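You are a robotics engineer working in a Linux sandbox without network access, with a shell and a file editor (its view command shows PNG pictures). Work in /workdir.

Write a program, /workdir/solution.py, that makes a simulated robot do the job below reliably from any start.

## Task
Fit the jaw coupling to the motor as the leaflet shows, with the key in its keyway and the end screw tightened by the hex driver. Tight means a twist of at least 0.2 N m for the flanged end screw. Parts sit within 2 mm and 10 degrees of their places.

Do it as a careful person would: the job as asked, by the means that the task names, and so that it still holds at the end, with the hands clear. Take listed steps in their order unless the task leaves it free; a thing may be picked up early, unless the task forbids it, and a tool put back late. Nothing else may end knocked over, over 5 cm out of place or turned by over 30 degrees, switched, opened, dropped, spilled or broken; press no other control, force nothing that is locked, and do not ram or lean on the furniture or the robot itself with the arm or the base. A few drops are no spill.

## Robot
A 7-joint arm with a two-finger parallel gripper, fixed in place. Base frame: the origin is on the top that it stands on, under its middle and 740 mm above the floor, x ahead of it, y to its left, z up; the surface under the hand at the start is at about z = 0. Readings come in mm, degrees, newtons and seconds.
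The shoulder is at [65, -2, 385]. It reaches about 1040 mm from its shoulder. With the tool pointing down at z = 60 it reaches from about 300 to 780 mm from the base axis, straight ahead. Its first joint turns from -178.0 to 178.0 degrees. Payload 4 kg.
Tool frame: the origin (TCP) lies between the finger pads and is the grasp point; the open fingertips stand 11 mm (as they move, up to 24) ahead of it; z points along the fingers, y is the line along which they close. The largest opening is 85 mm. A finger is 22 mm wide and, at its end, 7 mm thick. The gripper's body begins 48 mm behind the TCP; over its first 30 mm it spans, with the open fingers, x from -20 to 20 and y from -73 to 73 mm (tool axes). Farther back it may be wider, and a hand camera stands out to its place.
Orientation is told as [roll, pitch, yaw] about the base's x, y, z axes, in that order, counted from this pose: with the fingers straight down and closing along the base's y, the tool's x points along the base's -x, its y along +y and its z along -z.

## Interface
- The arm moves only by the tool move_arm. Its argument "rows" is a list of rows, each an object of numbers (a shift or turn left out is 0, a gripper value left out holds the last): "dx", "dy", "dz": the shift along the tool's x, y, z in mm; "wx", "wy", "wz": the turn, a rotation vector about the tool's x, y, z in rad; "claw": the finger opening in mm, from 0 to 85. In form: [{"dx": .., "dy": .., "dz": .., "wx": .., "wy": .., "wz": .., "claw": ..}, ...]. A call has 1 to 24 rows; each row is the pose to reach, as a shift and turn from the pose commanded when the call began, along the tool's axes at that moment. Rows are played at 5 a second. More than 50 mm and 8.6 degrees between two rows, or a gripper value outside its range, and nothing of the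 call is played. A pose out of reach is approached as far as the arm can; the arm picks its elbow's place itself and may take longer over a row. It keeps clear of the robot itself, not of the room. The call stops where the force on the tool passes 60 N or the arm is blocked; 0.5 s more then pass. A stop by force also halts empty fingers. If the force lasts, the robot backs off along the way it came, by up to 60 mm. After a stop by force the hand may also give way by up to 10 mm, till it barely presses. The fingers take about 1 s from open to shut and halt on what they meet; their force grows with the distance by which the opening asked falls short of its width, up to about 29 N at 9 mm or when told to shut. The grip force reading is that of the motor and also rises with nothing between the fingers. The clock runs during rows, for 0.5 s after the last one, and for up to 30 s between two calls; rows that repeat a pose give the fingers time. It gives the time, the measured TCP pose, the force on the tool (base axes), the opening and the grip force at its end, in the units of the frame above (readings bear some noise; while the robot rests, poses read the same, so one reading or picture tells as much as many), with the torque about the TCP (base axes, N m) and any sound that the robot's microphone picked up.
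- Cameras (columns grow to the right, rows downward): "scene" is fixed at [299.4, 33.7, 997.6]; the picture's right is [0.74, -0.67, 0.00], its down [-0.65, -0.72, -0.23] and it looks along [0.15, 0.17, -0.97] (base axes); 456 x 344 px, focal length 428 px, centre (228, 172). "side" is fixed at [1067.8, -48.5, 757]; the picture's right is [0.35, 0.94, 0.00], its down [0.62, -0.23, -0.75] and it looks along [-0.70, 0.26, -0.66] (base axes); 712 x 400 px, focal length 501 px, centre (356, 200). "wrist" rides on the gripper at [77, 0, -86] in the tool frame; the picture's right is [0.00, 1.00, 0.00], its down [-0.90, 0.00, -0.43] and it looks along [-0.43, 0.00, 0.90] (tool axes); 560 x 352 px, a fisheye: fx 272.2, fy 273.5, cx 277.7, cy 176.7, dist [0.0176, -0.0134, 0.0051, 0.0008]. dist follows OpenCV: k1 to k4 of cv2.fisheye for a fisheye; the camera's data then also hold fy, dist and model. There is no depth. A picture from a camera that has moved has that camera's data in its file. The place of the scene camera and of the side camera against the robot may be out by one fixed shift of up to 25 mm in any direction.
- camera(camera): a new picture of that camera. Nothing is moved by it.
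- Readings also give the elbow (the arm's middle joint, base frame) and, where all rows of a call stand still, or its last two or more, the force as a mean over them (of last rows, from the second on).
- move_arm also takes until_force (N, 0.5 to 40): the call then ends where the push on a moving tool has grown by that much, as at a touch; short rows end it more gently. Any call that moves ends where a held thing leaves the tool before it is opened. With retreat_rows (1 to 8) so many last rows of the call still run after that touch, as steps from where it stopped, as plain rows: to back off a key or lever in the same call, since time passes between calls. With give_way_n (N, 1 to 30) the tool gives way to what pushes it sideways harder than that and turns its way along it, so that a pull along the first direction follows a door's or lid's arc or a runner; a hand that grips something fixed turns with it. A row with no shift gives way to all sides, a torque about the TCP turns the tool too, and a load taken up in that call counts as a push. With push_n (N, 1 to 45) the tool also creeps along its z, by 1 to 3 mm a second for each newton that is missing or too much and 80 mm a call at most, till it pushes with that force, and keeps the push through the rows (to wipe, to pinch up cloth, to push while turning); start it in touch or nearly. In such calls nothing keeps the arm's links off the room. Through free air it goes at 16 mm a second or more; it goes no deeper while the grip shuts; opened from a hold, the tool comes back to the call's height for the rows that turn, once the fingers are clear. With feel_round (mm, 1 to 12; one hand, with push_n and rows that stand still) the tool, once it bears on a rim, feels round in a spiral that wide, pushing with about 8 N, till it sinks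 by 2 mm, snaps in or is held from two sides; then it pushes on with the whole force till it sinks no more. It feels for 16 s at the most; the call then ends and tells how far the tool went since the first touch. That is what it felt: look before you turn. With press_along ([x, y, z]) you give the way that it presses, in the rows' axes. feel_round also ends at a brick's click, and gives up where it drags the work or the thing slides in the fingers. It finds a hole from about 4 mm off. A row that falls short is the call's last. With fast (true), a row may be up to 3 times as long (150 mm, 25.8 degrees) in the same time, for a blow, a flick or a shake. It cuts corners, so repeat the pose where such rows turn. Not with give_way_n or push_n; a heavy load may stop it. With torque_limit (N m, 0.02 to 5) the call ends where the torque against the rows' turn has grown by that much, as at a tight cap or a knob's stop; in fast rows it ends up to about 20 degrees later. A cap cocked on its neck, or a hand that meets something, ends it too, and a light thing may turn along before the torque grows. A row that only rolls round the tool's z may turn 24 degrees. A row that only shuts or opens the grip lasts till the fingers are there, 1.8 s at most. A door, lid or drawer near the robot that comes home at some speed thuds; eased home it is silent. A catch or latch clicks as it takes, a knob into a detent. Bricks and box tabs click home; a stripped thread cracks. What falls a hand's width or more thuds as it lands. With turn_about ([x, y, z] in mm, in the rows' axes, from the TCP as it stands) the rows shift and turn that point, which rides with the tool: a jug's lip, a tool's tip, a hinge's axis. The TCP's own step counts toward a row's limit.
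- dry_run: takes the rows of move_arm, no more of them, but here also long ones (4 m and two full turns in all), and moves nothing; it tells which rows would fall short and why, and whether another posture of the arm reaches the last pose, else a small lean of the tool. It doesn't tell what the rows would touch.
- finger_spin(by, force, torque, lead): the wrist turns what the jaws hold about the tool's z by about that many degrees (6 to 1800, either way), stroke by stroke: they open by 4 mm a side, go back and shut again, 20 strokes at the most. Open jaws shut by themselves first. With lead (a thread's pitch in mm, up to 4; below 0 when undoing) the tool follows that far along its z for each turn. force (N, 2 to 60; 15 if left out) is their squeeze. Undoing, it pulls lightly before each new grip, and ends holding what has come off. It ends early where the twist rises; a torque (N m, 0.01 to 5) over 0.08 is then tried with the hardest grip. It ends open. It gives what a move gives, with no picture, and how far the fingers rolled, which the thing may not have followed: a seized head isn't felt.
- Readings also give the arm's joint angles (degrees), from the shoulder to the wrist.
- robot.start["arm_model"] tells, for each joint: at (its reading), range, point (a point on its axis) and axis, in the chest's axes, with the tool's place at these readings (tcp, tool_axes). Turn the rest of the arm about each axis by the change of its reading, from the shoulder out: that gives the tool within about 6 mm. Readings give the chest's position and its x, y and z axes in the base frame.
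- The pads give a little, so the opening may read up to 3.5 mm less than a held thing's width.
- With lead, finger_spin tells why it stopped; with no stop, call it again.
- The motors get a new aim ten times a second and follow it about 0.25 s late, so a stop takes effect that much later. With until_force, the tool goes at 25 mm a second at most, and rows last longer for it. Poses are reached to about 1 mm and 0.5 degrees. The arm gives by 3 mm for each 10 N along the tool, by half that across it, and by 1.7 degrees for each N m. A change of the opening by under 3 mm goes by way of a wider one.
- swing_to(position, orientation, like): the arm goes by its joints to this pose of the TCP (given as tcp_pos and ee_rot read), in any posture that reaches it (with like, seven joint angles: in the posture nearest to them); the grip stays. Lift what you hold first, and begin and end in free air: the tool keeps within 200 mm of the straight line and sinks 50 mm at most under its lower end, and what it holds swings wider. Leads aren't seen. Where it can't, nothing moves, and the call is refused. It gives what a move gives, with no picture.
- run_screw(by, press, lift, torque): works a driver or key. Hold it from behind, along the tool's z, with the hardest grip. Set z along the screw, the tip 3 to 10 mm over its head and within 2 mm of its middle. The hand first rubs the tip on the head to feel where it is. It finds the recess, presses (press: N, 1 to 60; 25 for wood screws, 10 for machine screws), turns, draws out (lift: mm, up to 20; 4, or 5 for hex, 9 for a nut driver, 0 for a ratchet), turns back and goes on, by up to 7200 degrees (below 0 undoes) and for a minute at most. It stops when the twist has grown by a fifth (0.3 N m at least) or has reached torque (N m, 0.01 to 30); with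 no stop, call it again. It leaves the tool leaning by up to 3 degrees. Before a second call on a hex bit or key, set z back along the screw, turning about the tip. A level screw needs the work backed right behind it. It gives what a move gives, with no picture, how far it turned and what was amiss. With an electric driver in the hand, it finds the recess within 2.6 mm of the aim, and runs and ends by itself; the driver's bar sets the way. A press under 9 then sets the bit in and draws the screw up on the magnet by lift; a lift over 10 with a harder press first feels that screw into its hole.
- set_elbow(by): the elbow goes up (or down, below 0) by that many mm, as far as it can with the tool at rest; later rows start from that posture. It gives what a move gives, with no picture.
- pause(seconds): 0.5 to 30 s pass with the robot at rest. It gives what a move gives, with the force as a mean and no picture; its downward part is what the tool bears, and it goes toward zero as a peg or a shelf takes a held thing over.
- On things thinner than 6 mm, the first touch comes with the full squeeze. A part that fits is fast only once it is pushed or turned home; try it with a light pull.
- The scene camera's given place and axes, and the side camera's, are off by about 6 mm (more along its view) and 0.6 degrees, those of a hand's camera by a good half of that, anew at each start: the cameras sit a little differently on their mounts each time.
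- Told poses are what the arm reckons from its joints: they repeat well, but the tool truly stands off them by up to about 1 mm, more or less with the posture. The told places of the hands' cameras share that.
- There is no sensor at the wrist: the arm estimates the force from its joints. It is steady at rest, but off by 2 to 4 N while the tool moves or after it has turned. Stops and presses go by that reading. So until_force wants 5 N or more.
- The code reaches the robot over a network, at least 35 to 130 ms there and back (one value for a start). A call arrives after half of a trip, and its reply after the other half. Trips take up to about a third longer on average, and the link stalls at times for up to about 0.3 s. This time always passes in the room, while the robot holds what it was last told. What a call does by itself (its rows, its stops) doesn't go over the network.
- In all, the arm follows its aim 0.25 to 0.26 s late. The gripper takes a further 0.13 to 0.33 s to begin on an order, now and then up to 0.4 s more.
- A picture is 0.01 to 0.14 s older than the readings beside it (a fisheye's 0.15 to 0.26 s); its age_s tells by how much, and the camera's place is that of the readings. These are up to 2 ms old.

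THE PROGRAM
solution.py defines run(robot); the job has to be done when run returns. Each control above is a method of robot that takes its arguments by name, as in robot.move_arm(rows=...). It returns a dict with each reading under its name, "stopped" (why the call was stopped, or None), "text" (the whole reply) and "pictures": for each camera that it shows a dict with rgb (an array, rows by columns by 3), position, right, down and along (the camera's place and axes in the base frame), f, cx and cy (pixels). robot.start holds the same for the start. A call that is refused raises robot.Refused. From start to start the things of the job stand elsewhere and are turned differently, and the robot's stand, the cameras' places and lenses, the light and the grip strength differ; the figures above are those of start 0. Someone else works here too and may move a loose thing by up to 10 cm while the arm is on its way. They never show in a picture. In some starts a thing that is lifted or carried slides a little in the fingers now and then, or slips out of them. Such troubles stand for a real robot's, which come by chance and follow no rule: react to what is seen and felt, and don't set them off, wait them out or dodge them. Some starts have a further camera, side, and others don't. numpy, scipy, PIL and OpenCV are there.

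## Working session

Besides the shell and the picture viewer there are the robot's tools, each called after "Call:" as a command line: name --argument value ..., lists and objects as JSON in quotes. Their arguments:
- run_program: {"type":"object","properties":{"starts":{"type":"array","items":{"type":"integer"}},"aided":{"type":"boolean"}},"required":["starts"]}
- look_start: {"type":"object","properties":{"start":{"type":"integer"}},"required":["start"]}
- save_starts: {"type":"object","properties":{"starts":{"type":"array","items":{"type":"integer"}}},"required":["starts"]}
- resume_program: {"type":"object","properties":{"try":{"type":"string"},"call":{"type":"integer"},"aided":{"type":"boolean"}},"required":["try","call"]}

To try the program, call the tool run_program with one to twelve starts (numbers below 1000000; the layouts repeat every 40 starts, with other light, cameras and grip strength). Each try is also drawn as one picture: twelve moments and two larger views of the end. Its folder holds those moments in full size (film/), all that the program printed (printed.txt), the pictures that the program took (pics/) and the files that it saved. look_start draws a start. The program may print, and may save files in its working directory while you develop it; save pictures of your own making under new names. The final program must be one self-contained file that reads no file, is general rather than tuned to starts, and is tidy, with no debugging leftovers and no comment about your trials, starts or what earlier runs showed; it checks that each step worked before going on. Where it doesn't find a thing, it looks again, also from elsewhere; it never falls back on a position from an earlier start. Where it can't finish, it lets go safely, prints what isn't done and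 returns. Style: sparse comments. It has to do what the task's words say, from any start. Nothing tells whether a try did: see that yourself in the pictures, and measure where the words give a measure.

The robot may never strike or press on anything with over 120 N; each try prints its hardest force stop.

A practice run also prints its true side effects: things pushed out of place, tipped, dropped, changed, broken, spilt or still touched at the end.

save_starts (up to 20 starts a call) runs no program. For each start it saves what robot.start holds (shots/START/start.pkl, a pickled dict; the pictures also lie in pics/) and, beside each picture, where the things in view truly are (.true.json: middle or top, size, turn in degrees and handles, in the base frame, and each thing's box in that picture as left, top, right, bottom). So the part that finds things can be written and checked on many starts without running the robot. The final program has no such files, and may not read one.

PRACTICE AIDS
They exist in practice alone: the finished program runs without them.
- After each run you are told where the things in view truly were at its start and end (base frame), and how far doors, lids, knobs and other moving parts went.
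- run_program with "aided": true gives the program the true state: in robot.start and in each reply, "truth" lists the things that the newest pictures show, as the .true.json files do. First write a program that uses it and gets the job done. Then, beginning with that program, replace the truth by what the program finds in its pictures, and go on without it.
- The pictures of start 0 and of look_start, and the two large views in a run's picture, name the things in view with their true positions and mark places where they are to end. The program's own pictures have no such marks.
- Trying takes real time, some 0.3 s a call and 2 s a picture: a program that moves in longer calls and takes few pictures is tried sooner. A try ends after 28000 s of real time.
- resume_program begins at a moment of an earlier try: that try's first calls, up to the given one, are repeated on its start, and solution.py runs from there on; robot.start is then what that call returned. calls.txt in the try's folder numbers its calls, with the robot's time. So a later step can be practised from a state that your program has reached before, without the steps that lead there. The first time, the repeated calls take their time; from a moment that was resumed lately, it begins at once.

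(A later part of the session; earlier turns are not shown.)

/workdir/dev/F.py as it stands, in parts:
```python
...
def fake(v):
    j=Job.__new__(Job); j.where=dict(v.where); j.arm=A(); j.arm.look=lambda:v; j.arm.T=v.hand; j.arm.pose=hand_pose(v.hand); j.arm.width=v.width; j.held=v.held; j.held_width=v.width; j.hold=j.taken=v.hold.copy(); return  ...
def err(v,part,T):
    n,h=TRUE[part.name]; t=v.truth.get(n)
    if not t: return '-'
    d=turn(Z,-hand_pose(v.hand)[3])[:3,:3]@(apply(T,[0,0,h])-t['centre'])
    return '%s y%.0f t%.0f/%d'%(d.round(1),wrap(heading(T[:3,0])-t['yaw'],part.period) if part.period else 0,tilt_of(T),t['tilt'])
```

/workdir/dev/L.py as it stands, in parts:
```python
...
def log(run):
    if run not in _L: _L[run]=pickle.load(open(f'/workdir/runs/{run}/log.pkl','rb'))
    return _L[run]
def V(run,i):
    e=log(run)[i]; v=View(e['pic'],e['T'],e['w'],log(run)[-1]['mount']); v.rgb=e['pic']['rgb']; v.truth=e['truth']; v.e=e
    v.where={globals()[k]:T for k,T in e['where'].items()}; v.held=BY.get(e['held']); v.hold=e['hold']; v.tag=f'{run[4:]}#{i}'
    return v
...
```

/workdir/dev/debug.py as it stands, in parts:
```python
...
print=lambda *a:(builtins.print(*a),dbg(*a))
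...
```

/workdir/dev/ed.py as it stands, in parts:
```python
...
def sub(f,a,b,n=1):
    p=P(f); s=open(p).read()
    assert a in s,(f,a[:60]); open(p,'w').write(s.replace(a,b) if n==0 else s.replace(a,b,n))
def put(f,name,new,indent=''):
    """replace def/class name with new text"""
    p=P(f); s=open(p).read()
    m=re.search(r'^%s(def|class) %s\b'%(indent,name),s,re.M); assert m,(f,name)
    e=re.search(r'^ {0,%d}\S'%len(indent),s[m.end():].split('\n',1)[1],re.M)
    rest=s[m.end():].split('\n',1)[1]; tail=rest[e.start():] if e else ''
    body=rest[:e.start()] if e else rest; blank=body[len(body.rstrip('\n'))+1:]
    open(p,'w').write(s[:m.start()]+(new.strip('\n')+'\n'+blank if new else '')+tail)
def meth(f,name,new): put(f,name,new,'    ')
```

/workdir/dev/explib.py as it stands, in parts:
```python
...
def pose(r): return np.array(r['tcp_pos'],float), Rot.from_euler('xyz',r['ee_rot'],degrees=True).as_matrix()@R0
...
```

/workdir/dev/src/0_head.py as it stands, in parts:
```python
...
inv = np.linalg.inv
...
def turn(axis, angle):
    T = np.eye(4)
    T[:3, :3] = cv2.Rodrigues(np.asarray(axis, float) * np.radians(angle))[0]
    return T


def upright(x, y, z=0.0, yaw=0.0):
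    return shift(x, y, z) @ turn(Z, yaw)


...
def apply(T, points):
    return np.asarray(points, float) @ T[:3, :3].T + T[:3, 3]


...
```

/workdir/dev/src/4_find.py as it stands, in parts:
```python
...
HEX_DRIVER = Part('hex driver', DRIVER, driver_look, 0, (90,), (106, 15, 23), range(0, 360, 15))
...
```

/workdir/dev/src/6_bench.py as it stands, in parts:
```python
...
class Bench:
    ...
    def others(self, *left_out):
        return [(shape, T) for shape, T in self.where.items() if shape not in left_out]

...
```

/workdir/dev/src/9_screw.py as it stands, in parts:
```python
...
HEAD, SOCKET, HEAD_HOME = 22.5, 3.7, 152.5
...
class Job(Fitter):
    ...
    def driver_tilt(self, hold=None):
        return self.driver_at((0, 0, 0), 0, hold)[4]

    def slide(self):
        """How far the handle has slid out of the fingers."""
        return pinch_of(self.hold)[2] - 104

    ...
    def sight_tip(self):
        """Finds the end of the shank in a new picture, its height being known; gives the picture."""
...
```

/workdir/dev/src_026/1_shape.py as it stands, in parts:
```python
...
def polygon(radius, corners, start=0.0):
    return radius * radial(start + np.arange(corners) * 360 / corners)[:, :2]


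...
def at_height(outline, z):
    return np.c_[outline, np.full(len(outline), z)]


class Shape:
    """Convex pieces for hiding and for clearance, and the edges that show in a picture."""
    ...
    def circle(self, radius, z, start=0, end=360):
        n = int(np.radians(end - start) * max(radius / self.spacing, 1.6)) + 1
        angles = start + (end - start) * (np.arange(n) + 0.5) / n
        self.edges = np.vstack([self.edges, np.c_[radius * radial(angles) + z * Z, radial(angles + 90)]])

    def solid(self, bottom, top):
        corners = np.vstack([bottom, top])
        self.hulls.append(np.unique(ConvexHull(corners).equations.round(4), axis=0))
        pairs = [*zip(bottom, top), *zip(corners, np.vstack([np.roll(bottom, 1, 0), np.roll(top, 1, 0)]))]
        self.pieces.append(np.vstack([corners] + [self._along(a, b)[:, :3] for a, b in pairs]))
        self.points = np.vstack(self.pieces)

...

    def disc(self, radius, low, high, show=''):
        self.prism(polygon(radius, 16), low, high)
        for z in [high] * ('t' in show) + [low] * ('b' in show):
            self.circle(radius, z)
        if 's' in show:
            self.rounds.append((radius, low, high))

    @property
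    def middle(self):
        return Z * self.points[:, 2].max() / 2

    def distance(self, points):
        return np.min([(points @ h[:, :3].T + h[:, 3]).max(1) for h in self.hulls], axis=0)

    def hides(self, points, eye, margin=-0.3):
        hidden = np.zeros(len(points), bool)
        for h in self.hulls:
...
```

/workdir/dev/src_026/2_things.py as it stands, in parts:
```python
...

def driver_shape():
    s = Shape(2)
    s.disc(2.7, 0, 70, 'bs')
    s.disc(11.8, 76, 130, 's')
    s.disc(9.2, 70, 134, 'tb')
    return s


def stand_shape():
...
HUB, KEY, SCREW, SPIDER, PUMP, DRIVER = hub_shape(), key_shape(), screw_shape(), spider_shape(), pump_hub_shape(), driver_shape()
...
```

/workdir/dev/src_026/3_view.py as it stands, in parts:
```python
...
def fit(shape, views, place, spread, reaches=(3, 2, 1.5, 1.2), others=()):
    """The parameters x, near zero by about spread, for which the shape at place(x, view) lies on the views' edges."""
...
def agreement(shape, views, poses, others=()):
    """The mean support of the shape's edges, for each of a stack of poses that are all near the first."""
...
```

```bash
cd /workdir/dev; cat src/9_screw.py; cat debug.py; cat L.py F.py; cat t11.py; cat d.sh mk.sh st.py
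```

```text
# ---------------------------------------------------------------- the hex driver

HEAD, SOCKET, HEAD_HOME = 22.5, 3.7, 152.5
MOTOR_TOP, STAND_TOP, TUBE_TOP = 116.1, 12.0, 34.0


class Job(Fitter):
    entered = None  # where, and at which yaw, the tip last went into the socket

    def tip(self):
        return (self.arm.T @ self.hold)[:3, 3]

    def head(self):
        return apply(self.where[SCREW], HEAD * Z)

    def driver_at(self, tip, yaw, hold=None):
        """The hand pose at that yaw that holds the driver upright with its tip there."""
        hold = self.hold if hold is None else hold
        return pose_for(upright(*tip, yaw - hand_pose(inv(hold))[3]), hold)

    def driver_tilt(self, hold=None):
        return self.driver_at((0, 0, 0), 0, hold)[4]

    def slide(self):
        """How far the handle has slid out of the fingers."""
        return pinch_of(self.hold)[2] - 104

    def twist(self, angle, push=6):
        tip, yaw = self.tip(), self.arm.pose[3]
        turns = np.linspace(0, angle, int(abs(angle) / 7) + 2)[1:]
        self.arm.play([self.driver_at(tip, yaw + a) for a in turns], push_n=push, press_along=(-self.arm.T[2, :3]).tolist())
        self.check_hold()

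    def fit_lean(self, view, T):
        """Sets the hold from the picture, for a driver whose tip is known to be where T has it."""
        lean = fit(DRIVER, [view], lambda x, v: T @ turn([*x, 0], 1), [0.7, 0.7], (8, 5, 3, 2, 1.5), self.others())
        self.hold = self.taken = inv(view.hand) @ T @ turn([*lean, 0], 1)

    def sight_tip(self):
        """Finds the end of the shank in a new picture, its height being known; gives the picture."""
        view = self.arm.look()
        self.check_hold()
        T = view.hand @ self.hold
        axes = upright(*apply(T, pinch_of(self.hold)), self.arm.pose[3])
        leans = np.array(sorted(product(np.arange(-1.5, 1.6, 0.25), np.arange(-10, 10.1, 0.25)), key=norm))
        poses = np.array([axes @ turn([*lean, 0], 1) @ inv(axes) @ T for lean in leans])
        ends = agreement(DRIVER_TIP, [view], poses) - agreement(DRIVER_TIP, [view], poses @ shift(z=-12))
        T = poses[(ends - 0.015 * norm(leans * [3, 1], axis=1)).argmax()]
        self.fit_lean(view, slid(T, *fit(DRIVER_TIP, [view], lambda x, v: slid(T, *x), [1, 1])))
        return view

    def touch(self, point, yaw, above):
        """Feels down from above the point; gives the height at which the tip meets something."""
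        self.arm.move(self.driver_at(point + above * Z, yaw), 0.5)
        heights = []
        for step in (2, 0.6, 0.6, 0.6):
            if not self.arm.feel(self.driver_at(point - 15 * Z, yaw), 6, step):
                raise Trouble('the tip of the driver finds nothing to touch')
            heights.append(self.tip()[2])
            self.lift(2.5)
            if len(heights) > 1 and abs(heights[-1] - heights[-2]) < 1:
                break
        return heights[-1]

    def gauge(self, point, yaw, clear):
        """Sets the tip down on a level spot of known height, then sights it that far above; gives the picture."""
        self.travel(self.driver_at(point + (clear + 35) * Z, yaw))
        self.sight_tip()
        self.hold = self.hold @ shift(z=point[2] - self.touch(point, yaw, 45))
        self.arm.move(self.driver_at(point + clear * Z, yaw))
        return self.sight_tip()

    def draw_out(self):
        """Lifts the tip out of the socket, easing it to and fro if it binds."""
        goal = self.tip()[2] + SOCKET + 5
        for angle in (7, -14, 14, -7, 0):
            bound = self.arm.feel(raised(self.arm.pose, goal - self.tip()[2]), 8, step=3)
            self.check_hold()
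            if self.tip()[2] > goal - 3:
                return
            if bound:
                self.twist(angle, 1)
        raise Trouble('the driver sticks in the socket')

    def enter(self, head, yaw):
        """Sets the tip down over the socket and turns till it drops in; False if it does not."""
        def inside():
            return self.tip()[2] < head[2] - SOCKET + 1.3

        self.arm.move(self.driver_at(head + 2.5 * Z, yaw), 0.25)
        self.arm.feel(self.driver_at(head - 6.5 * Z, yaw), 6, step=0.9)
        if not inside():
            any(self.twist(-22, 5) or inside() for _ in range(3))
            self.twist(10, 4)
        if inside():
            self.entered = (head + self.tip()) / 2, yaw
            return True
        self.draw_out()
        return False

    def engage(self, yaw):
        """Finds the tip and the socket anew, by sight and by touch, and sets the one into the other."""
        axis, side = self.where[MOTOR][:3, 3], radial(yaw + 90)
        head = self.motor_in(self.gauge(axis + 38 * side + MOTOR_TOP * Z, yaw, 52))[:3, 3]
        self.arm.move(self.driver_at(head + 168 * Z, yaw))
        head[2] = self.touch(np.r_[head[:2], self.head()[2]] + 3.7 * side, yaw, 7)
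        self.where[SCREW][2, 3] = head[2] - HEAD
        if not any(self.enter(head + np.r_[rotated(aside, yaw), 0], yaw) for aside in NUDGES[1:]):
            raise Trouble('the driver does not find the socket')

    def regrip(self, tilt):
        """Slides the fingers down the lightly held handle and leans the hand about it, while the socket keeps the tip in place."""
        driver, slide = self.arm.T @ self.hold, self.slide()
        self.arm.claw(self.held_width - 4)
        if slide > 8:
            self.arm.play(line(self.arm.pose, self.arm.pose - np.r_[(slide + 4) * driver[:3, 2], 0, 0], 3))
            self.arm.play([raised(self.arm.pose, 0.3 * max(self.arm.force[2] - 3, 0))])
            self.hold = inv(self.arm.T) @ driver
        start, pivot = self.arm.pose, pinch_of(self.hold) + 2 * Z
        in_hand, fixed = apply(self.hold, pivot), apply(driver, pivot)
        tilts = np.linspace(start[4], tilt, int(abs(tilt - start[4]) / 3) + 2)[1:]
        self.arm.play([np.r_[fixed - apply(hand_frame([0, 0, 0, start[3], t]), in_hand), start[3], t] for t in tilts])
        self.arm.claw(0)
        self.fit_lean(self.arm.look(), driver)
        self.arm.move(self.driver_at(self.tip(), self.arm.pose[3]), 0.7)

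    def good_yaw(self, tilt):
        """The yaw over the screw with the most room to turn either way, for a hand that leans by that much."""
        hold = inv(hand_frame([0, 0, 106, 0, tilt]) @ shift(z=-9))
        yaws = heading(self.head() - SHOULDER) + 180 + np.arange(-160, 161, 10)
        poses = [self.driver_at(self.head(), yaw, hold) for yaw in yaws]
        ok = np.array([reachable(raised(p, -40)) and reachable(raised(p, 40)) and self.gap(p, 32) > 20 for p in poses])
        return yaws[(np.convolve(ok, np.hanning(17), 'same') * ok).argmax()] + 20

    def stroke(self):
        """Turns the screw as far as the wrist goes. True once it is so tight that the facets of the handle push the pads apart."""
        rises = 0
        while rises < 2 and to_polar(self.arm.pose)[3] > -105:
            width = self.arm.width
            self.twist(-10 if rises else -40)
            rises += self.arm.width > width + 0.25
        self.twist(14, 3)
        self.where[SCREW][2, 3] = self.tip()[2] + SOCKET - HEAD
        return rises == 2

    def turn_back(self):
        """Draws the driver out and sets it in again, a whole number of flats further back."""
        head = self.tip() + SOCKET * Z
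        self.draw_out()
        start, back = self.arm.pose[3], 60 * ((148 - to_polar(self.arm.pose)[3]) // 60)
        if abs(wrap(start + back - self.entered[1])) < 70:
            head[:2] = self.entered[0][:2]
        self.arm.play([self.driver_at(head + 5 * Z, start + a) for a in np.linspace(0, back, int(back / 7.5) + 2)[1:]])
        self.check_hold()
        if not self.enter(head, start + back):
            self.engage(start + back)

    def take_driver(self):
        if not self.held:
            self.fetch(HEX_DRIVER, lambda hold: 0.0 if -11 < self.driver_tilt(hold) < 46 else None, (0, -10, 10, 16, 22, 28, 34, 40, -46, -52))
            self.lift(50)

    def tighten(self):
        self.take_driver()
        self.engage(self.good_yaw(self.driver_tilt()))
        for _ in range(20):
            if abs(self.driver_tilt()) > 4 or self.slide() > 8:
                self.regrip(0)
            if self.stroke():
                self.draw_out()
                if self.head()[2] > HEAD_HOME + 1.5:
                    raise Trouble('the end screw stops short of its seat')
                return
            self.turn_back()
        raise Trouble('the end screw does not get tight')

    def yaw_at_stand(self, tilt):
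        """The best yaw for setting the driver into its stand with a hand that leans by that much, or None."""
        pinch = apply(self.where[STAND], 110 * Z)
        poses = sorted((np.r_[apply(hand_frame([*pinch, yaw, tilt]), -9 * Z), yaw, tilt] for yaw in range(0, 360, 5)), key=awkward)
        return next((p[3] for p in poses if reachable(p) and reachable(raised(p, 50)) and self.gap(p, 40) > 10), None)

    def put_back(self):
        self.take_driver()
        if STAND not in self.where:
            raise Trouble('the stand is not to be seen')
        if self.yaw_at_stand(self.driver_tilt()) is None:
            tilts = [t for t in range(0, 45, 4) if all(self.yaw_at_stand(t + d) is not None for d in (-3, 3))]
            if not tilts:
                raise Trouble('the stand is out of reach')
            self.engage(self.good_yaw(tilts[0]))
            self.regrip(tilts[0])
            self.draw_out()
        yaw, stand = self.yaw_at_stand(self.driver_tilt()), self.where[STAND]
        if yaw is None:
            raise Trouble('the driver sits askew in the fingers')
        beside = stand[:3, 3] + STAND_TOP * Z + radial(yaw + 90) * (-17 if radial(yaw + 90) @ stand[:3, 0] > 0 else 17)
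        self.travel(self.driver_at(beside + 65 * Z, yaw))
        if self.stand_moved([self.arm.look()]):
            raise Trouble('the stand has been moved')
        view = self.gauge(beside, yaw, 30)
        stand = slid(stand, *fit(STAND, [view], lambda x, v: slid(stand, *x), [1.5, 1.5, 0.5], others=self.in_front(view, STAND)))
        if not any(self.sink(apply(stand, TUBE_TOP * Z) + np.r_[1.3 * rotated(aside, yaw), 0], yaw) for aside in NUDGES[1:]):
            raise Trouble('the driver does not go back into its stand')
        self.let_go(12)
        self.where[DRIVER] = stand @ shift(z=4)
        self.arm.rise(65)
        if not self.follow(HEX_DRIVER, [self.arm.look()]):
            self.lose(HEX_DRIVER, stand)
            raise Trouble('the driver has not stayed in its stand')

    def sink(self, mouth, yaw):
        """Lowers the tip into the stand's tube; False if it does not go down to the bottom."""
        self.arm.move(self.driver_at(np.r_[mouth[:2], max(self.tip()[2], TUBE_TOP + 3)], yaw), 0.5)
        self.arm.move(self.driver_at(mouth + 3 * Z, yaw), 0.3)
        for _ in range(3):
            self.arm.feel(self.driver_at(mouth - 33 * Z, yaw), 7, step=2)
            self.check_hold()
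            if self.tip()[2] < 9:
                return True
            if self.tip()[2] > TUBE_TOP - 4:
                break
        self.lift(TUBE_TOP + 5 - self.tip()[2])
        return False

    def insist(self, step):
        """Does the step, again if it goes wrong; gives the trouble that remains, or None."""
        trouble = None
        for _ in range(6):
            try:
                if trouble and not self.held:
                    self.arm.rise(30)
                return step()
            except (Trouble, self.arm.robot.Refused) as error:
                trouble = error
                print(f'Trouble: {trouble}.')
        return trouble

    def stand_clear(self):
        """Puts down what the hand holds and takes the hand up out of the way."""
        if self.held is HEX_DRIVER:
            self.insist(self.put_back)
        if self.held:
            self.lay_down()
        self.arm.rise(max(330 - self.arm.pose[2], 0))


def run(robot):
    job = Job(robot)
    steps = [('find the motor and the parts', job.survey),
             ('fit the motor hub', partial(job.mount, MOTOR_HUB)),
             ('put the key in its keyway', partial(job.mount, SHAFT_KEY)),
             ('put in the end screw', partial(job.mount, END_SCREW)),
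             ('tighten the end screw', job.tighten),
             ('put the driver back in its stand', job.put_back),
             ('fit the spider', partial(job.mount, COUPLING_SPIDER)),
             ('fit the pump hub', partial(job.mount, PUMP_HUB))]
    left = []
    for i, (name, step) in enumerate(steps):
        if job.insist(step) is None:
            continue
        left.append(name)
        if step != job.put_back or job.held and job.insist(job.lay_down):
            left += [name for name, _ in steps[i + 1:]]
            break
    job.insist(job.stand_clear)
    print(f'Not done: {"; ".join(left)}.' if left else 'The coupling is fitted and the end screw is tight.')


# ---- development logging
import pickle,builtins,traceback,functools
np.set_printoptions(precision=2,suppress=True,linewidth=200)
print=lambda *a:(builtins.print(*a),dbg(*a))
OUT=open('dbg.txt','w'); LOG=[]; STATE={'truth':{},'calls':0,'t':0,'ctx':[]}
def dbg(*a): builtins.print('%4d %5.0f'%(STATE['calls'],STATE['t']),'  '*len(STATE['ctx']),*a,file=OUT,flush=True)
TRUE={'motor hub':('motor hub',19.5),'key':('shaft key',12),'end screw':('flanged end screw',11.25),'spider':('coupling spider',7.5),'pump hub':('pump hub',19.5),'hex driver':('hex driver',67)}
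class Spy:
    def __init__(s,r): s._r=r; s.start=r.start; s.Refused=r.Refused
    def __getattr__(s,n):
        f=getattr(s._r,n)
        def g(**k):
            r=f(**k); STATE['calls']+=1; STATE['t']=r.get('t',STATE['t'])
            if n=='camera':
                STATE['truth']={t['name']:t for t in r.get('truth') or []}; STATE['pic']=r['pictures']['wrist']
            if r.get('stopped') and 'as much as was asked' not in r['stopped']: dbg('STOP',n,r['stopped'][:150],r.get('tcp_pos'),r.get('ft_force'),r.get('width'))
            if n=='dry_run' and 'row' in str(r.get('would fall short')): dbg('DRY',r['text'][:130])
            for key in r:
                if 'sound' in key or 'heard' in key: dbg('SOUND',key,r[key])
            return r
        return g
def err(part,T):
    n,h=TRUE[part.name]; t=STATE['truth'].get(n)
    if not t or T is None: return '-'
    d=apply(T,[0,0,h])-t['centre']; d=turn(Z,-JOB.arm.pose[3])[:3,:3]@d
    return 'err%s yaw%.0f tilt %.0f/%s'%(d.round(1),wrap(heading(T[:3,0])-t['yaw'],part.period) if part.period else 0,angle_between(T[:3,2],Z),t['tilt'])
def short(x):
    if isinstance(x,Part): return x.name
    if isinstance(x,Grasp): return 'grasp(%s w%d o%d)'%(to_polar(pose_for(JOB.where[x.part.shape],x.hold)).round() if hasattr(x,'part') else '',x.width,x.opening)
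    if isinstance(x,np.ndarray): return str(x[:3,3].round(1))+' y%.0f'%heading(x[:3,0]) if x.shape==(4,4) else str(x.round(1))
    if isinstance(x,(list,tuple)): return '('+','.join(short(i) for i in x)+')'
    if isinstance(x,float): return '%.2f'%x
    if isinstance(x,View): return 'v'
    return '' if callable(x) else str(x)
def trace(cls,name,after=None,enter=False):
    if not hasattr(cls,name): return
    f=getattr(cls,name)
    def g(self,*a,**k):
        if enter: dbg(name,*map(short,a))
        STATE['ctx'].append(name+':'+next((p.name for p in a if isinstance(p,Part)),''))
        try: r=f(self,*a,**k)
        except Trouble as e:
            STATE['ctx'].pop()
            if not hasattr(e,'seen'): e.seen=1; dbg('TROUBLE in',name,e)
            raise
        STATE['ctx'].pop()
        if after: dbg('<'+name,after(self,r,*a))
        return r
    setattr(cls,name,g)
_look=Arm.look
def look(self):
    v=_look(self)
    LOG.append(dict(ctx=list(STATE['ctx']),pic=STATE['pic'],T=self.T.copy(),w=self.width,truth=STATE['truth'],mount=self.mount.copy(),call=STATE['calls'],
        where={n:JOB.where[s].copy() for n,s in globals().items() if isinstance(s,Shape) and s in JOB.where},held=JOB.held and JOB.held.name,hold=None if JOB.hold is None else JOB.hold.copy()))
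    return v
Arm.look=look
trace(Job,'survey',lambda s,r:'mount %s motor %s '%(s.arm.mount,short(s.where[MOTOR]))+' '.join('%s %s;'%(p.name,short(s.where.get(p.shape))) for p in (*PARTS,HEX_DRIVER)))
trace(Job,'mount',None,True)
for n in ('set_aside','search','put_down','tighten','put_back','regrip','run_down','insert','engage','take_again','lay_down','turn_back'): trace(Job,n,None,True)
trace(Job,'grip',lambda s,r,p,g:'%s polar %s w %.1f/%d'%(r,to_polar(s.arm.pose).round(),s.arm.width,g.opening))
trace(Job,'follow',lambda s,r,p,v:'#%d %s %s'%(len(LOG)-1,r,err(p,s.where.get(p.shape))))
trace(Job,'inspect_hold',lambda s,r,*a:'#%d hold %s pitch %.1f %s a%.2f'%(len(LOG)-1,s.hold[:3,3],np.degrees(np.arctan2(s.hold[0,2],-s.hold[2,2])),err(s.held,s.arm.T@s.hold),agreement(s.held.shape,[r],(r.hand@s.hold)[None],s.others())[0]))
trace(Job,'motor_in',lambda s,r,v:turn(Z,-s.arm.pose[3])[:3,:3]@(r-s.where[MOTOR])[:3,3] if s.held else '')
trace(Job,'twist',lambda s,r,*a:'%s tip %s rel %.0f w %.1f t7 %.2f F %s'%(a,s.tip(),to_polar(s.arm.pose)[3],s.arm.width,s.arm.twist,s.arm.force))
trace(Job,'enter',lambda s,r,h,y:'%s head %s tip %s'%(r,h,s.tip()))
trace(Job,'offset_of',lambda s,r,p:short(r)+' '+str([(t['centre'],t['yaw'],t['tilt']) for k,t in STATE['truth'].items() if k==TRUE[p.name][0]]))
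trace(Job,'regrip',lambda s,r,t:'tilt %.1f hold %s %s'%(s.driver_tilt(),s.hold[:3,3],err(s.held,s.arm.T@s.hold)))
trace(Job,'touch',lambda s,r,p,*a:'%.1f for %.1f'%(r,p[2]))
trace(Job,'examine',lambda s,r,p,*a:'#%d %s %s'%(len(LOG)-1,r,err(p,s.where.get(p.shape))))
trace(Arm,'feel',lambda s,r,p,*a:'%s left %s foot %s F %s'%(r,(s.pose-p)[:3],(s.T@JOB.hold)[2,3].round(1) if JOB.held else '',s.force))
_init=Job.__init__
def init(self,robot):
    global JOB; JOB=self; _init(self,robot)
Job.__init__=init
_run=run
def run(robot):
    try: _run(Spy(robot))
    except Exception as e: dbg(traceback.format_exc()); builtins.print('ENDED',repr(e))
    finally: pickle.dump(LOG,open('log.pkl','wb'))
trace(Job,'sight_tip',lambda s,r,*a:'#%d hold %s %s'%(len(LOG)-1,s.hold[:3,3],err(s.held,s.arm.T@s.hold)))
import glob,pickle,time,sys
exec(''.join(open(f).read() for f in sorted(glob.glob('/workdir/dev/src/*.py'))))
from mont import mont
np.set_printoptions(precision=2,suppress=True,linewidth=170)
def load(run,tags=None,mount=np.zeros(6)):
    out=[]
    for tag,pic,T,w,truth in pickle.load(open(f'/workdir/runs/{run}/log.pkl','rb')):
        if tags and tag not in tags: continue
        v=View(pic,T,w,mount); v.tag=tag; v.rgb=pic['rgb']; v.truth={t['name']:t for t in truth or []}; out.append(v)
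    return out
def zoom(v,centre,half,size=480,pts=None,gamma=1,col=(0,255,0)):
    k=size/2/half; m=v.project(centre)-half
    im=cv2.warpAffine(np.ascontiguousarray(v.rgb[...,::-1]),np.array([[k,0,-k*m[0]],[0,k,-k*m[1]]]),(size,size),flags=cv2.INTER_CUBIC)
    if gamma!=1: im=(255*(im/255.)**gamma).astype(np.uint8)
    if pts is not None:
        for p in (v.project(pts)-m)*k: cv2.circle(im,(int(round(p[0]*16)),int(round(p[1]*16))),16,col,-1,cv2.LINE_AA,4)
    return im
M0=np.array([1.88,0.43,-3.8,-0.49,0.23,-0.3])
def xload(run,name,w=85):
    pic,(p,R)=pickle.load(open(f'/workdir/runs/{run}_start0/x_{name}.pkl','rb')); T=shift(*p); T[:3,:3]=R
    v=View(pic,T,w,M0); v.rgb=pic['rgb']; v.tag=name; return v
def over(v,shape,T,half,size=480,gamma=1,others=()):
    return zoom(v,apply(T,shape.points.mean(0)),half,size,apply(T,v.edges_of(shape,T,others)[:,:3]),gamma)
BY={p.name:p for p in (*PARTS,HEX_DRIVER)}
TRUE={'motor hub':('motor hub',19.5),'key':('shaft key',12),'end screw':('flanged end screw',11.25),'spider':('coupling spider',7.5),'pump hub':('pump hub',19.5),'hex driver':('hex driver',67)}
_L={}
def log(run):
    if run not in _L: _L[run]=pickle.load(open(f'/workdir/runs/{run}/log.pkl','rb'))
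    return _L[run]
def V(run,i):
    e=log(run)[i]; v=View(e['pic'],e['T'],e['w'],log(run)[-1]['mount']); v.rgb=e['pic']['rgb']; v.truth=e['truth']; v.e=e
    v.where={globals()[k]:T for k,T in e['where'].items()}; v.held=BY.get(e['held']); v.hold=e['hold']; v.tag=f'{run[4:]}#{i}'
    return v
def oth(v,*out): return [(s,T) for s,T in v.where.items() if s not in out]
def trueT(v,part):
    n,h=TRUE[part.name]; t=v.truth[n]; return upright(*t['centre'],t['yaw'])@shift(z=-h)
from L import *
import L as LL
class A: pass
def fake(v):
    j=Job.__new__(Job); j.where=dict(v.where); j.arm=A(); j.arm.look=lambda:v; j.arm.T=v.hand; j.arm.pose=hand_pose(v.hand); j.arm.width=v.width; j.held=v.held; j.held_width=v.width; j.hold=j.taken=v.hold.copy(); return j
def err(v,part,T):
    n,h=TRUE[part.name]; t=v.truth.get(n)
    if not t: return '-'
    d=turn(Z,-hand_pose(v.hand)[3])[:3,:3]@(apply(T,[0,0,h])-t['centre'])
    return '%s y%.0f t%.0f/%d'%(d.round(1),wrap(heading(T[:3,0])-t['yaw'],part.period) if part.period else 0,tilt_of(T),t['tilt'])
from F import *
def model(p):
    r0,z0,z1,r1,z2,r2,z3,rs=p; s=Shape(2)
    s.disc(rs,0,z0,'bs'); s.disc(r1,z1,z2,'s')
    s.solid(at_height(polygon(r0,16),z0),at_height(polygon(r1,16),z1)); s.solid(at_height(polygon(r1,16),z2),at_height(polygon(r2,16),z3))
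    s.circle(r0,z0); s.circle(r2,z3); s.circle(r1,z1); s.circle(r1,z2); return s
sets=[]
for run in sorted(glob.glob('/workdir/runs/030_*')):
    run=run.split('/')[-1]; L_=log(run); cur=[]
    for i,e in enumerate(L_):
        if e['ctx'][-1:]==['grip:hex driver']:
            cur.append(i)
            if len(cur)==3 and L_[i+1]['held']=='hex driver': sets.append((run,cur,e['where']['DRIVER']))
        else: cur=[]
print([(r,c) for r,c,_ in sets])
sets=[([V(r,i) for i in c],T) for r,c,T in sets]
p=np.array([8.4,68,74,11.8,129,9.6,134,2.7]); 
for it in range(4):
    s=model(p); rows=[]
    for n,(vs,T) in enumerate(sets):
        T=slid(T,*fit(s,vs,lambda x,v:slid(T,*x),[2,2,2 if tilt_of(T)>20 else .01,.3])); sets[n]=(vs,T)
        for v in vs:
            e=v.edges_of(s,T); m=v.match(e,T,1.5); r=((v.project(apply(T,e[:,:3]))-m[0])*m[1]).sum(1)
            rad=np.c_[e[:,:2]/norm(e[:,:2],axis=1,keepdims=True),0*e[:,0]]
            J=[((v.project(apply(T,e[:,:3]+0.1*d))-v.project(apply(T,e[:,:3])))*m[1]).sum(1)*10 for d in (rad,Z)]
            rows.append(np.c_[e[:,2],norm(e[:,:2],axis=1),abs(e[:,5]),r,m[2],J[0],J[1]])
    R=np.vstack(rows)
    def solve(sel,nz=True):
        a=R[sel]; w=a[:,4]/(1+(a[:,3]/.7)**2); J=a[:,5:7] if nz else a[:,5:6]; return -np.linalg.solve(J.T@(J*w[:,None]),J.T@(w*a[:,3])),w.sum()/len(w)
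    out={k:solve((abs(R[:,0]-z)<1e-3)&(R[:,2]<.5)) for k,z in (('z0',p[1]),('z1',p[2]),('z2',p[4]),('z3',p[6]),('tip',0))}
    out['side']=solve((R[:,2]>.5)&(R[:,1]>8),False); out['shank']=solve((R[:,2]>.5)&(R[:,1]<8),False)
    print(p,{k:(a.round(2).tolist(),round(b,2)) for k,(a,b) in out.items()})
    p[[0,1]]+=out['z0'][0]; p[[5,6]]+=out['z3'][0]; p[3]+=out['side'][0][0]; p[7]+=out['shank'][0][0]; p[2]+=out['z1'][0][1]*.5;  p[4]+=out['z2'][0][1]*.5
#!/bin/sh
# d.sh run from-pattern count
grep -v "motor_in $\|^ *File\|^    [ a-z~^]*[(~^.=]\|^Traceback\|^$" /workdir/runs/$1/dbg.txt | sed -n "/$2/,\$p" | sed 's/  */ /g' | cut -c1-${4:-150} | head -${3:-60}
#!/bin/sh
cd /workdir; if [ "$1" = final ]; then cat dev/src/*.py > solution.py; else cat dev/src/*.py dev/debug.py $1 > solution.py; fi; python3 -m py_compile solution.py && wc -l solution.py
"""st.py run call -> prints python text that restores the Job state logged last before that call"""
import sys,pickle,numpy as np
run,call=sys.argv[1],int(sys.argv[2])
L=pickle.load(open(f'/workdir/runs/{run}/log.pkl','rb'))
e=[x for x in L if x['call']<=call][-1]; n=[x for x in L if x['call']>call]
print('def restore(robot):\n    job=Job(robot); job.arm.mount=np.array(%r)'%L[-1]['mount'].tolist())
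for k,T in e['where'].items(): print('    job.where[%s]=np.array(%r)'%(k,T.round(5).tolist()))
if e['held']:
    print('    job.held=[p for p in (*PARTS,HEX_DRIVER) if p.name==%r][0]; job.hold=job.taken=np.array(%r); job.held_width=job.arm.width'%(e['held'],e['hold'].round(6).tolist()))
print('    return job')
```

```bash
cd /workdir/dev; cp -r src src_030; cat ed.py; python3 - <<'E'
from ed import *
sub('1_shape',"""    @property
    def middle""","""    def taper(self, radius, z, end_radius, end):
        self.solid(at_height(polygon(radius, 16), z), at_height(polygon(end_radius, 16), end))
        self.circle(end_radius, end)

    @property
    def middle""")
put('2_things','driver_shape','''def driver_shape():
    s = Shape(2)
    s.disc(2.7, 0, 68, 'bs')
    s.disc(11.95, 74, 129, 'tbs')
    s.taper(11.95, 74, 7.8, 68)
    s.taper(11.95, 129, 9.2, 134.3)
    return s
''')
E
./d.sh 030_start5 "tighten" 70 170 | grep -v 'motor_in\|follow\|twist\|<feel'
```

```text
import re
def P(f): return f if f.startswith('/') else '/workdir/dev/src/'+f+('' if f.endswith('.py') else '.py')
def sub(f,a,b,n=1):
    p=P(f); s=open(p).read()
    assert a in s,(f,a[:60]); open(p,'w').write(s.replace(a,b) if n==0 else s.replace(a,b,n))
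def put(f,name,new,indent=''):
    """replace def/class name with new text"""
    p=P(f); s=open(p).read()
    m=re.search(r'^%s(def|class) %s\b'%(indent,name),s,re.M); assert m,(f,name)
    e=re.search(r'^ {0,%d}\S'%len(indent),s[m.end():].split('\n',1)[1],re.M)
    rest=s[m.end():].split('\n',1)[1]; tail=rest[e.start():] if e else ''
    body=rest[:e.start()] if e else rest; blank=body[len(body.rstrip('\n'))+1:]
    open(p,'w').write(s[:m.start()]+(new.strip('\n')+'\n'+blank if new else '')+tail)
def meth(f,name,new): put(f,name,new,'    ')
 374 439 tighten
 390 456 <grip True polar [128. -14. 119. -2. 28.] w 23.8/39
 391 457 engage 123.77
 394 461 <sight_tip #75 hold [ 53.59 -0.92 101.57] err[ 3.5 -0.3 0.3] yaw0 tilt 2/1
 401 473 <touch 115.3 for 116.1
 404 475 <sight_tip #76 hold [ 53.16 -0.91 100.93] err[ 3.1 -0.3 0.8] yaw0 tilt 0/2
 410 482 <touch 159.5 for 158.2
 418 492 <enter True head [466.59 99.09 159.52] tip [466.91 98.74 155.88]
 418 492 regrip 0
 425 500 <regrip tilt 0.7 hold [ 1.07 0.28 113.53] err[ 7.8 1.1 -1.3] yaw0 tilt 1/6
 427 503 turn_back
 434 514 TROUBLE in enter the arm does not get to its goal
 434 514 Trouble: the arm does not get to its goal.
 434 514 tighten
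 434 514 engage 133.77
 441 523 <sight_tip #78 hold [ -7.87 -0.31 113.23] err[10.7 1.6 0.6] yaw0 tilt 5/12
 450 537 <touch 115.0 for 116.1
 453 539 <sight_tip #79 hold [ -7.32 -0.34 112.12] err[10.2 1.6 1.6] yaw0 tilt 2/7
 462 549 <touch 159.7 for 156.9
 469 557 <enter True head [466.44 99.59 159.74] tip [466.68 100.35 155.74]
 471 560 turn_back
 477 570 TROUBLE in enter the arm does not get to its goal
 477 570 Trouble: the arm does not get to its goal.
 477 570 tighten
 477 570 engage 133.77
 482 578 <sight_tip #80 hold [ -7.17 -0.1 112.13] err[11.9 0.7 1.2] yaw0 tilt 1/9
 488 589 <touch 116.3 for 116.1
 491 591 <sight_tip #81 hold [ -6.61 -0.17 112.3 ] err[11.4 1.2 1.5] yaw0 tilt 1/9
 500 601 <touch 159.2 for 159.4
 506 608 <enter True head [466.58 99.5 159.21] tip [467.18 98.61 155.72]
 508 611 turn_back
```

```bash
cd /workdir/dev; python3 - <<'E'
from ed import *
meth('9_screw','fit_lean','''
    def fit_lean(self, view, T):
        """Sets the hold from the picture, for a driver whose tip is known to be where T has it."""
        axes = upright(*T[:3, 3], self.arm.pose[3])
        poses = np.array([axes @ turn(Y, a) @ inv(axes) @ T for a in sorted(np.arange(-14, 14.1, 0.25), key=abs)])
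        T = poses[agreement(DRIVER, [view], poses, self.others()).argmax()]
        lean = fit(DRIVER, [view], lambda x, v: T @ turn([*x, 0], 1), [0.7, 0.7], (5, 3, 2, 1.5), self.others())
        self.hold = self.taken = inv(view.hand) @ T @ turn([*lean, 0], 1)
''')
E
cat > t12.py <<'E'
from F import *
for run in sorted(glob.glob('/workdir/runs/030_*'))+['/workdir/runs/026_start33']:
    run=run.split('/')[-1]; L_=log(run)
    for i,e in enumerate(L_):
        if e['held']=='hex driver' and e['ctx'] and e['ctx'][-1].split(':')[0] in ('sight_tip','regrip') and e['w']>15:
            v=V(run,i); j=fake(v)
            if e['ctx'][-1].startswith('regrip'):
                # tip from the socket
                T=v.hand@v.hold; T[:3,3]=apply(v.where[SCREW],[0,0,HEAD-SOCKET]); T[:3,:3]=np.eye(3)
                j.fit_lean(v,T)
            else: j.sight_tip()
            T=v.hand@j.hold
            print(v.tag,e['ctx'][-1][:6],err(v,HEX_DRIVER,T),'a%.2f'%agreement(DRIVER,[v],T[None])[0],'slide %.1f'%j.slide(),'tilt %.1f'%j.driver_tilt())
E
timeout 500 python3 -u t12.py | awk '{printf "%s | ", $0; if (NR%2==0) print ""}'
```

```text
start10#41 sight_ [ 2.7  0.7 -0.5] y0 t1/0 a0.80 slide 0.2 tilt 23.3 | start10#42 sight_ [1.4 0.3 1.2] y0 t0/0 a0.84 slide -0.9 tilt 22.4 | 
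start10#43 regrip [0.6 0.1 0.7] y0 t3/3 a0.55 slide -3.3 tilt -2.8 | start10#44 sight_ [-1.9  0.4  3.8] y0 t3/3 a0.83 slide -4.1 tilt -3.3 | 
start10#45 sight_ [-0.  -0.   0.6] y0 t4/4 a0.86 slide -1.5 tilt -3.1 | start10#46 sight_ [-1.   0.3  2.5] y0 t5/5 a0.82 slide -1.7 tilt -5.1 | 
start10#47 sight_ [-0.3  0.7  0.1] y0 t5/5 a0.84 slide 0.0 tilt -5.2 | start10#48 sight_ [ 1.2  0.4 -0.1] y0 t3/3 a0.84 slide 0.3 tilt -3.5 | 
start10#49 sight_ [0.3 0.4 1. ] y0 t3/3 a0.85 slide -0.6 tilt -3.4 | start10#50 regrip [0.3 0.4 0.9] y0 t3/3 a0.87 slide -0.3 tilt 21.1 | 
start10#52 sight_ [-0.6  0.3  1.7] y0 t1/0 a0.87 slide -0.5 tilt 20.7 | start10#53 sight_ [ 2.7 -0.5 -0. ] y0 t1/0 a0.83 slide 0.9 tilt 22.1 | 
start11#49 sight_ [1.3 0.8 0.8] y0 t1/0 a0.87 slide -0.1 tilt 28.2 | start11#50 sight_ [ 1.2 -0.1  0.8] y0 t0/0 a0.85 slide -0.4 tilt 28.0 | 
start11#51 regrip [ 2.3  0.6 -0.4] y0 t3/4 a0.65 slide -0.4 tilt -3.8 | start11#52 sight_ [ 1.2  0.  -0.8] y0 t4/4 a0.82 slide -0.3 tilt -4.0 | 
start11#53 sight_ [-0.7 -0.2  1.2] y0 t3/4 a0.81 slide -1.9 tilt -3.6 | start11#54 sight_ [ 5.8  0.1 -5.9] y0 t1/2 a0.74 slide -2.0 tilt 1.3 | 
start11#55 sight_ [1.2 0.  1.2] y0 t1/0 a0.83 slide -8.5 tilt -1.0 | start11#56 regrip [1.7 0.1 0. ] y0 t3/3 a0.63 slide -9.4 tilt 35.4 | 
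start11#58 sight_ [ 0.7  0.6 -0.8] y0 t2/3 a0.69 slide -9.2 tilt 34.1 | start11#59 sight_ [0.4 0.6 0.3] y0 t3/3 a0.71 slide -9.9 tilt 34.7 | 
start12#41 sight_ [-5.9  1.  12.7] y0 t2/1 a0.68 slide -0.5 tilt -1.2 | start12#42 sight_ [-1.4  0.3  0.9] y0 t2/2 a0.83 slide 11.5 tilt -0.3 | 
start12#43 regrip [-1.3 -0.7  1. ] y0 t1/1 a0.66 slide -0.7 tilt 0.5 | start12#44 sight_ [ 1.7 -0.4  1.3] y0 t0/0 a0.85 slide -1.0 tilt 0.2 | 
start12#45 sight_ [ 0.9 -0.3  1.2] y0 t0/0 a0.85 slide 1.5 tilt 0.1 | start12#46 sight_ [0.4 0.3 2.5] y0 t1/0 a0.81 slide 1.5 tilt -0.8 | 
start12#47 sight_ [1.8 0.3 0.9] y0 t0/1 a0.85 slide 3.1 tilt -0.6 | start12#48 sight_ [ 1.2 -0.4  0.8] y0 t1/1 a0.84 slide 3.1 tilt -1.3 | 
start12#49 sight_ [ 1.8 -0.5  0.9] y0 t1/0 a0.82 slide 2.9 tilt -1.4 | start12#50 sight_ [-2.9 -0.1  8.6] y0 t2/1 a0.73 slide 2.7 tilt -3.4 | 
start12#51 sight_ [1.1 0.1 0.9] y0 t2/2 a0.84 slide 10.6 tilt -2.0 | start12#52 regrip [0.8 0.2 1.5] y0 t0/0 a0.70 slide -0.9 tilt -0.2 | 
start12#53 sight_ [-1.1 -0.3  5.4] y0 t3/1 a0.76 slide -0.6 tilt -2.4 | start12#54 sight_ [1.3 0.1 0.9] y0 t1/1 a0.84 slide 4.1 tilt -1.6 | 
start12#55 sight_ [-0.8 -0.4  6.3] y0 t1/0 a0.72 slide 4.1 tilt -3.0 | start12#56 sight_ [ 1.6 -0.6  1.1] y0 t2/1 a0.82 slide 9.3 tilt -2.4 | 
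start12#57 regrip [ 1.  -1.   0.5] y0 t0/0 a0.73 slide 1.4 tilt -0.0 | start12#58 sight_ [ 1.  -0.2  0.4] y0 t1/0 a0.87 slide 1.0 tilt -1.3 | 
start12#59 sight_ [0.5 0.2 0.7] y0 t0/0 a0.84 slide 0.9 tilt -1.3 | start12#61 sight_ [ 1.6  0.4 -2. ] y0 t1/0 a0.87 slide 0.9 tilt -0.6 | 
start12#62 sight_ [0.  0.8 0.5] y0 t2/2 a0.86 slide -0.8 tilt -2.4 | start33#42 sight_ [ 1.5 -0.1 -0.2] y0 t0/0 a0.88 slide -0.1 tilt 10.4 | 
start33#43 sight_ [0.6 0.2 1.2] y0 t1/1 a0.89 slide -1.0 tilt 10.1 | start33#44 regrip [ 0.7 -0.1  0.8] y0 t1/1 a0.70 slide -1.6 tilt -0.9 | 
start33#45 sight_ [-2.2  0.4  7. ] y0 t2/1 a0.75 slide -1.6 tilt -2.5 | start33#46 sight_ [0.1 0.4 1.1] y0 t1/1 a0.85 slide 3.9 tilt -1.2 | 
start33#47 sight_ [-2.6  0.4  7.8] y0 t2/0 a0.76 slide 3.7 tilt -2.6 | start33#48 sight_ [0.7 1.  1.1] y0 t2/2 a0.89 slide 10.5 tilt -1.6 | 
start33#49 regrip [0.4 0.3 0.8] y0 t0/0 a0.83 slide 6.2 tilt 0.0 | start33#50 sight_ [ 1.7 -0.1  0. ] y0 t0/0 a0.87 slide 6.0 tilt 0.2 | 
start33#51 sight_ [ 0.5 -0.5  1.5] y0 t0/0 a0.86 slide 4.5 tilt -0.1 | start33#52 regrip [ 0.1 -0.7  0.9] y0 t1/1 a0.79 slide 4.9 tilt 12.6 | 
start33#54 sight_ [0.4 0.2 1. ] y0 t0/0 a0.89 slide 4.8 tilt 12.7 | start33#55 sight_ [ 0.5  0.2 -0.1] y0 t0/0 a0.89 slide 5.6 tilt 13.0 | 
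start4#50 sight_ [ 1.1 -0.5  0.4] y0 t1/0 a0.85 slide 0.3 tilt 28.2 | start4#51 sight_ [0.8 0.6 1.1] y0 t1/1 a0.86 slide -0.6 tilt 27.9 | 
start4#52 regrip [ 0.5 -0.2 -0.3] y0 t3/3 a0.72 slide -0.9 tilt -3.0 | start4#53 sight_ [ 2.4 -0.6 -1.3] y0 t0/1 a0.84 slide -0.6 tilt -0.4 | 
start4#54 sight_ [ 0.7 -1.   0.6] y0 t1/1 a0.86 slide -3.5 tilt -0.9 | start4#55 sight_ [ 2.9 -0.9 -2. ] y0 t2/0 a0.60 slide -3.5 tilt 0.6 | 
start4#56 sight_ [1.5 1.6 0.5] y0 t3/2 a0.66 slide -6.5 tilt 0.2 | start4#57 regrip [ 1.6  0.1 -0.6] y0 t5/4 a0.71 slide -5.0 tilt 33.2 | 
start4#59 sight_ [ 1.3 -0.5 -0.1] y0 t4/4 a0.77 slide -5.0 tilt 31.8 | start4#60 sight_ [ 1.6 -1.  -0.4] y0 t5/5 a0.76 slide -5.4 tilt 32.2 | 
start5#75 sight_ [ 1.3 -0.3  0.4] y0 t0/1 a0.83 slide 0.2 tilt 27.9 | start5#76 sight_ [ 0.3 -0.2  0.7] y0 t2/2 a0.89 slide -0.6 tilt 27.5 | 
start5#77 regrip [ 2.2  0.9 -1.5] y0 t5/6 a0.67 slide -2.9 tilt -5.7 | start5#78 sight_ [-4.   1.4 -2.1] y0 t17/12 a0.19 slide -4.7 tilt -16.4 | 
start5#79 sight_ [-5.5  2.1 -0.2] y0 t13/7 a0.32 slide -6.2 tilt -17.1 | start5#80 sight_ [-4.7  1.4 -0.7] y0 t14/9 a0.19 slide -6.3 tilt -17.3 | 
start5#81 sight_ [-4.4  1.6 -0.2] y0 t13/9 a0.28 slide -5.9 tilt -16.3 | start5#82 sight_ [ 0.7 -0.1  0.5] y0 t10/10 a0.82 slide -4.5 tilt -12.6 | 
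start5#83 sight_ [-3.5  1.6 -0.4] y0 t14/11 a0.31 slide -6.1 tilt -17.4 | start5#84 sight_ [-0.2  0.1  0.5] y0 t11/10 a0.46 slide -5.2 tilt -14.8 | 
start5#85 sight_ [ 1.8 -1.   0.8] y0 t13/13 a0.74 slide -5.4 tilt -15.9 | start5#86 sight_ [-3.4  0.7  2.2] y0 t7/3 a0.28 slide -6.8 tilt -13.3 | 
start5#87 sight_ [-3.   0.5  0.3] y0 t14/10 a0.31 slide -4.7 tilt -12.8 | start6#51 sight_ [-3.9 -0.6  3.2] y0 t2/0 a0.71 slide 0.5 tilt 41.7 | 
start6#52 sight_ [-0.2 -0.8  1.2] y0 t2/1 a0.75 slide 2.8 tilt 43.1 | start6#53 regrip [ 1.9  0.1 -0.4] y0 t3/4 a0.66 slide 6.7 tilt -3.2 | 
start6#54 sight_ [0.1 0.9 2.4] y0 t3/3 a0.87 slide 6.7 tilt -4.0 | start6#55 sight_ [0.1 0.6 1.3] y0 t3/3 a0.87 slide 7.6 tilt -4.0 | 
start6#56 sight_ [ 0.4 -0.1  1.8] y0 t2/2 a0.81 slide 7.6 tilt -2.7 | start6#57 sight_ [ 0.3 -0.9  1.3] y0 t0/1 a0.81 slide 8.6 tilt -2.9 | 
start6#58 regrip [ 0.8 -0.7  1. ] y0 t1/1 a0.76 slide 7.2 tilt -1.1 | start6#59 sight_ [ 1.8 -0.6 -0.2] y0 t1/1 a0.84 slide 7.2 tilt -2.2 | 
start6#60 sight_ [ 0.1 -0.7  1.2] y0 t1/0 a0.81 slide 6.3 tilt -2.5 | start6#61 regrip [ 0.8 -0.5  1.1] y0 t0/0 a0.77 slide 6.2 tilt 0.2 | 
start6#62 sight_ [ 0.9 -0.3  1.4] y0 t0/0 a0.85 slide 6.4 tilt -0.1 | start6#63 sight_ [ 0.6 -1.   1.6] y0 t0/0 a0.84 slide 6.2 tilt -0.1 | 
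start6#64 regrip [ 0.8 -0.3  1. ] y0 t0/0 a0.72 slide 6.2 tilt -0.2 | start6#65 sight_ [-0.1 -0.8  3.5] y0 t0/0 a0.83 slide 6.2 tilt -0.8 | 
start6#66 sight_ [ 1.4 -0.7  1.3] y0 t0/0 a0.82 slide 8.4 tilt -0.8 | start6#67 regrip [ 0.7 -0.4  0.9] y0 t1/1 a0.71 slide 4.8 tilt -1.2 | 
start6#68 sight_ [ 0.7 -0.4  1.1] y0 t0/1 a0.82 slide 4.7 tilt -1.4 | start6#69 sight_ [ 0.4 -0.8  1.6] y0 t0/0 a0.84 slide 4.9 tilt -1.2 | 
start6#70 regrip [ 0.4 -0.3  0.9] y0 t1/1 a0.75 slide 4.7 tilt -0.4 | start6#71 sight_ [ 0.6 -0.9  1.2] y0 t0/0 a0.86 slide 4.9 tilt -0.6 | 
start6#72 sight_ [ 1.2 -0.4  1.5] y0 t0/0 a0.84 slide 4.8 tilt -0.7 | start6#73 regrip [ 0.7 -0.6  0.8] y0 t0/0 a0.77 slide 5.0 tilt -0.5 | 
start6#74 sight_ [ 1.4 -0.9  0.8] y0 t0/0 a0.85 slide 4.8 tilt -0.9 | start6#75 sight_ [ 0.7 -0.5  1.2] y0 t0/0 a0.84 slide 4.6 tilt -0.8 | 
start6#76 regrip [ 0.3 -1.   1.1] y0 t0/0 a0.75 slide 4.7 tilt 0.2 | start7#46 sight_ [ 1.7 -0.5 -0.3] y0 t1/0 a0.83 slide 0.2 tilt 0.3 | 
start7#47 sight_ [0.8 0.3 0.5] y0 t1/0 a0.83 slide -1.1 tilt -0.2 | start7#48 sight_ [ 0.1 -0.1  0.9] y0 t0/0 a0.84 slide -1.1 tilt -0.3 | 
start7#49 sight_ [ 0.4 -0.1  1. ] y0 t0/0 a0.85 slide -1.5 tilt -0.4 | start7#51 sight_ [ 1.3 -0.4  0.9] y0 t1/1 a0.86 slide -1.5 tilt 0.9 | 
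start7#52 sight_ [1.7 0.1 0.2] y0 t0/0 a0.85 slide -0.7 tilt 1.2 | start9#47 sight_ [0.7 0.3 1.7] y0 t0/0 a0.84 slide 0.3 tilt -0.3 | 
start9#48 sight_ [0.6 0.2 1.6] y0 t1/0 a0.82 slide 0.2 tilt -0.5 | start9#49 sight_ [-3.3  0.5  7. ] y0 t1/1 a0.73 slide 0.1 tilt -0.3 | 
start9#50 sight_ [-0.3  0.6  0.7] y0 t2/1 a0.85 slide 6.0 tilt 0.0 | start9#52 sight_ [ 1.5  0.  -2.3] y0 t1/0 a0.85 slide 6.0 tilt 1.8 | 
start9#53 sight_ [ 1.  -0.2 -0.4] y0 t0/1 a0.86 slide 4.1 tilt 0.7 | start33#41 sight_ [-16.7  -0.5  32. ] y0 t4/1 a0.52 slide -2.1 tilt 5.8 | 
start33#42 sight_ [-20.5  -0.3  29. ] y0 t12/10 a0.57 slide -1.8 tilt 5.0 | start33#43 sight_ [-20.2  -0.2  27.7] y0 t13/11 a0.67 slide -1.7 tilt 3.8 | 
start33#44 sight_ [-0.7 -0.9  2.1] y0 t12/11 a0.86 slide 27.7 tilt 3.9 | start33#46 sight_ [-11.1   4.6   4.7] y0 t11/3 a0.24 slide 25.7 tilt -11.2 | 
start33#47 sight_ [ 2.   1.1 -1.1] y0 t3/2 a0.68 slide 34.3 tilt -1.6 | 
```

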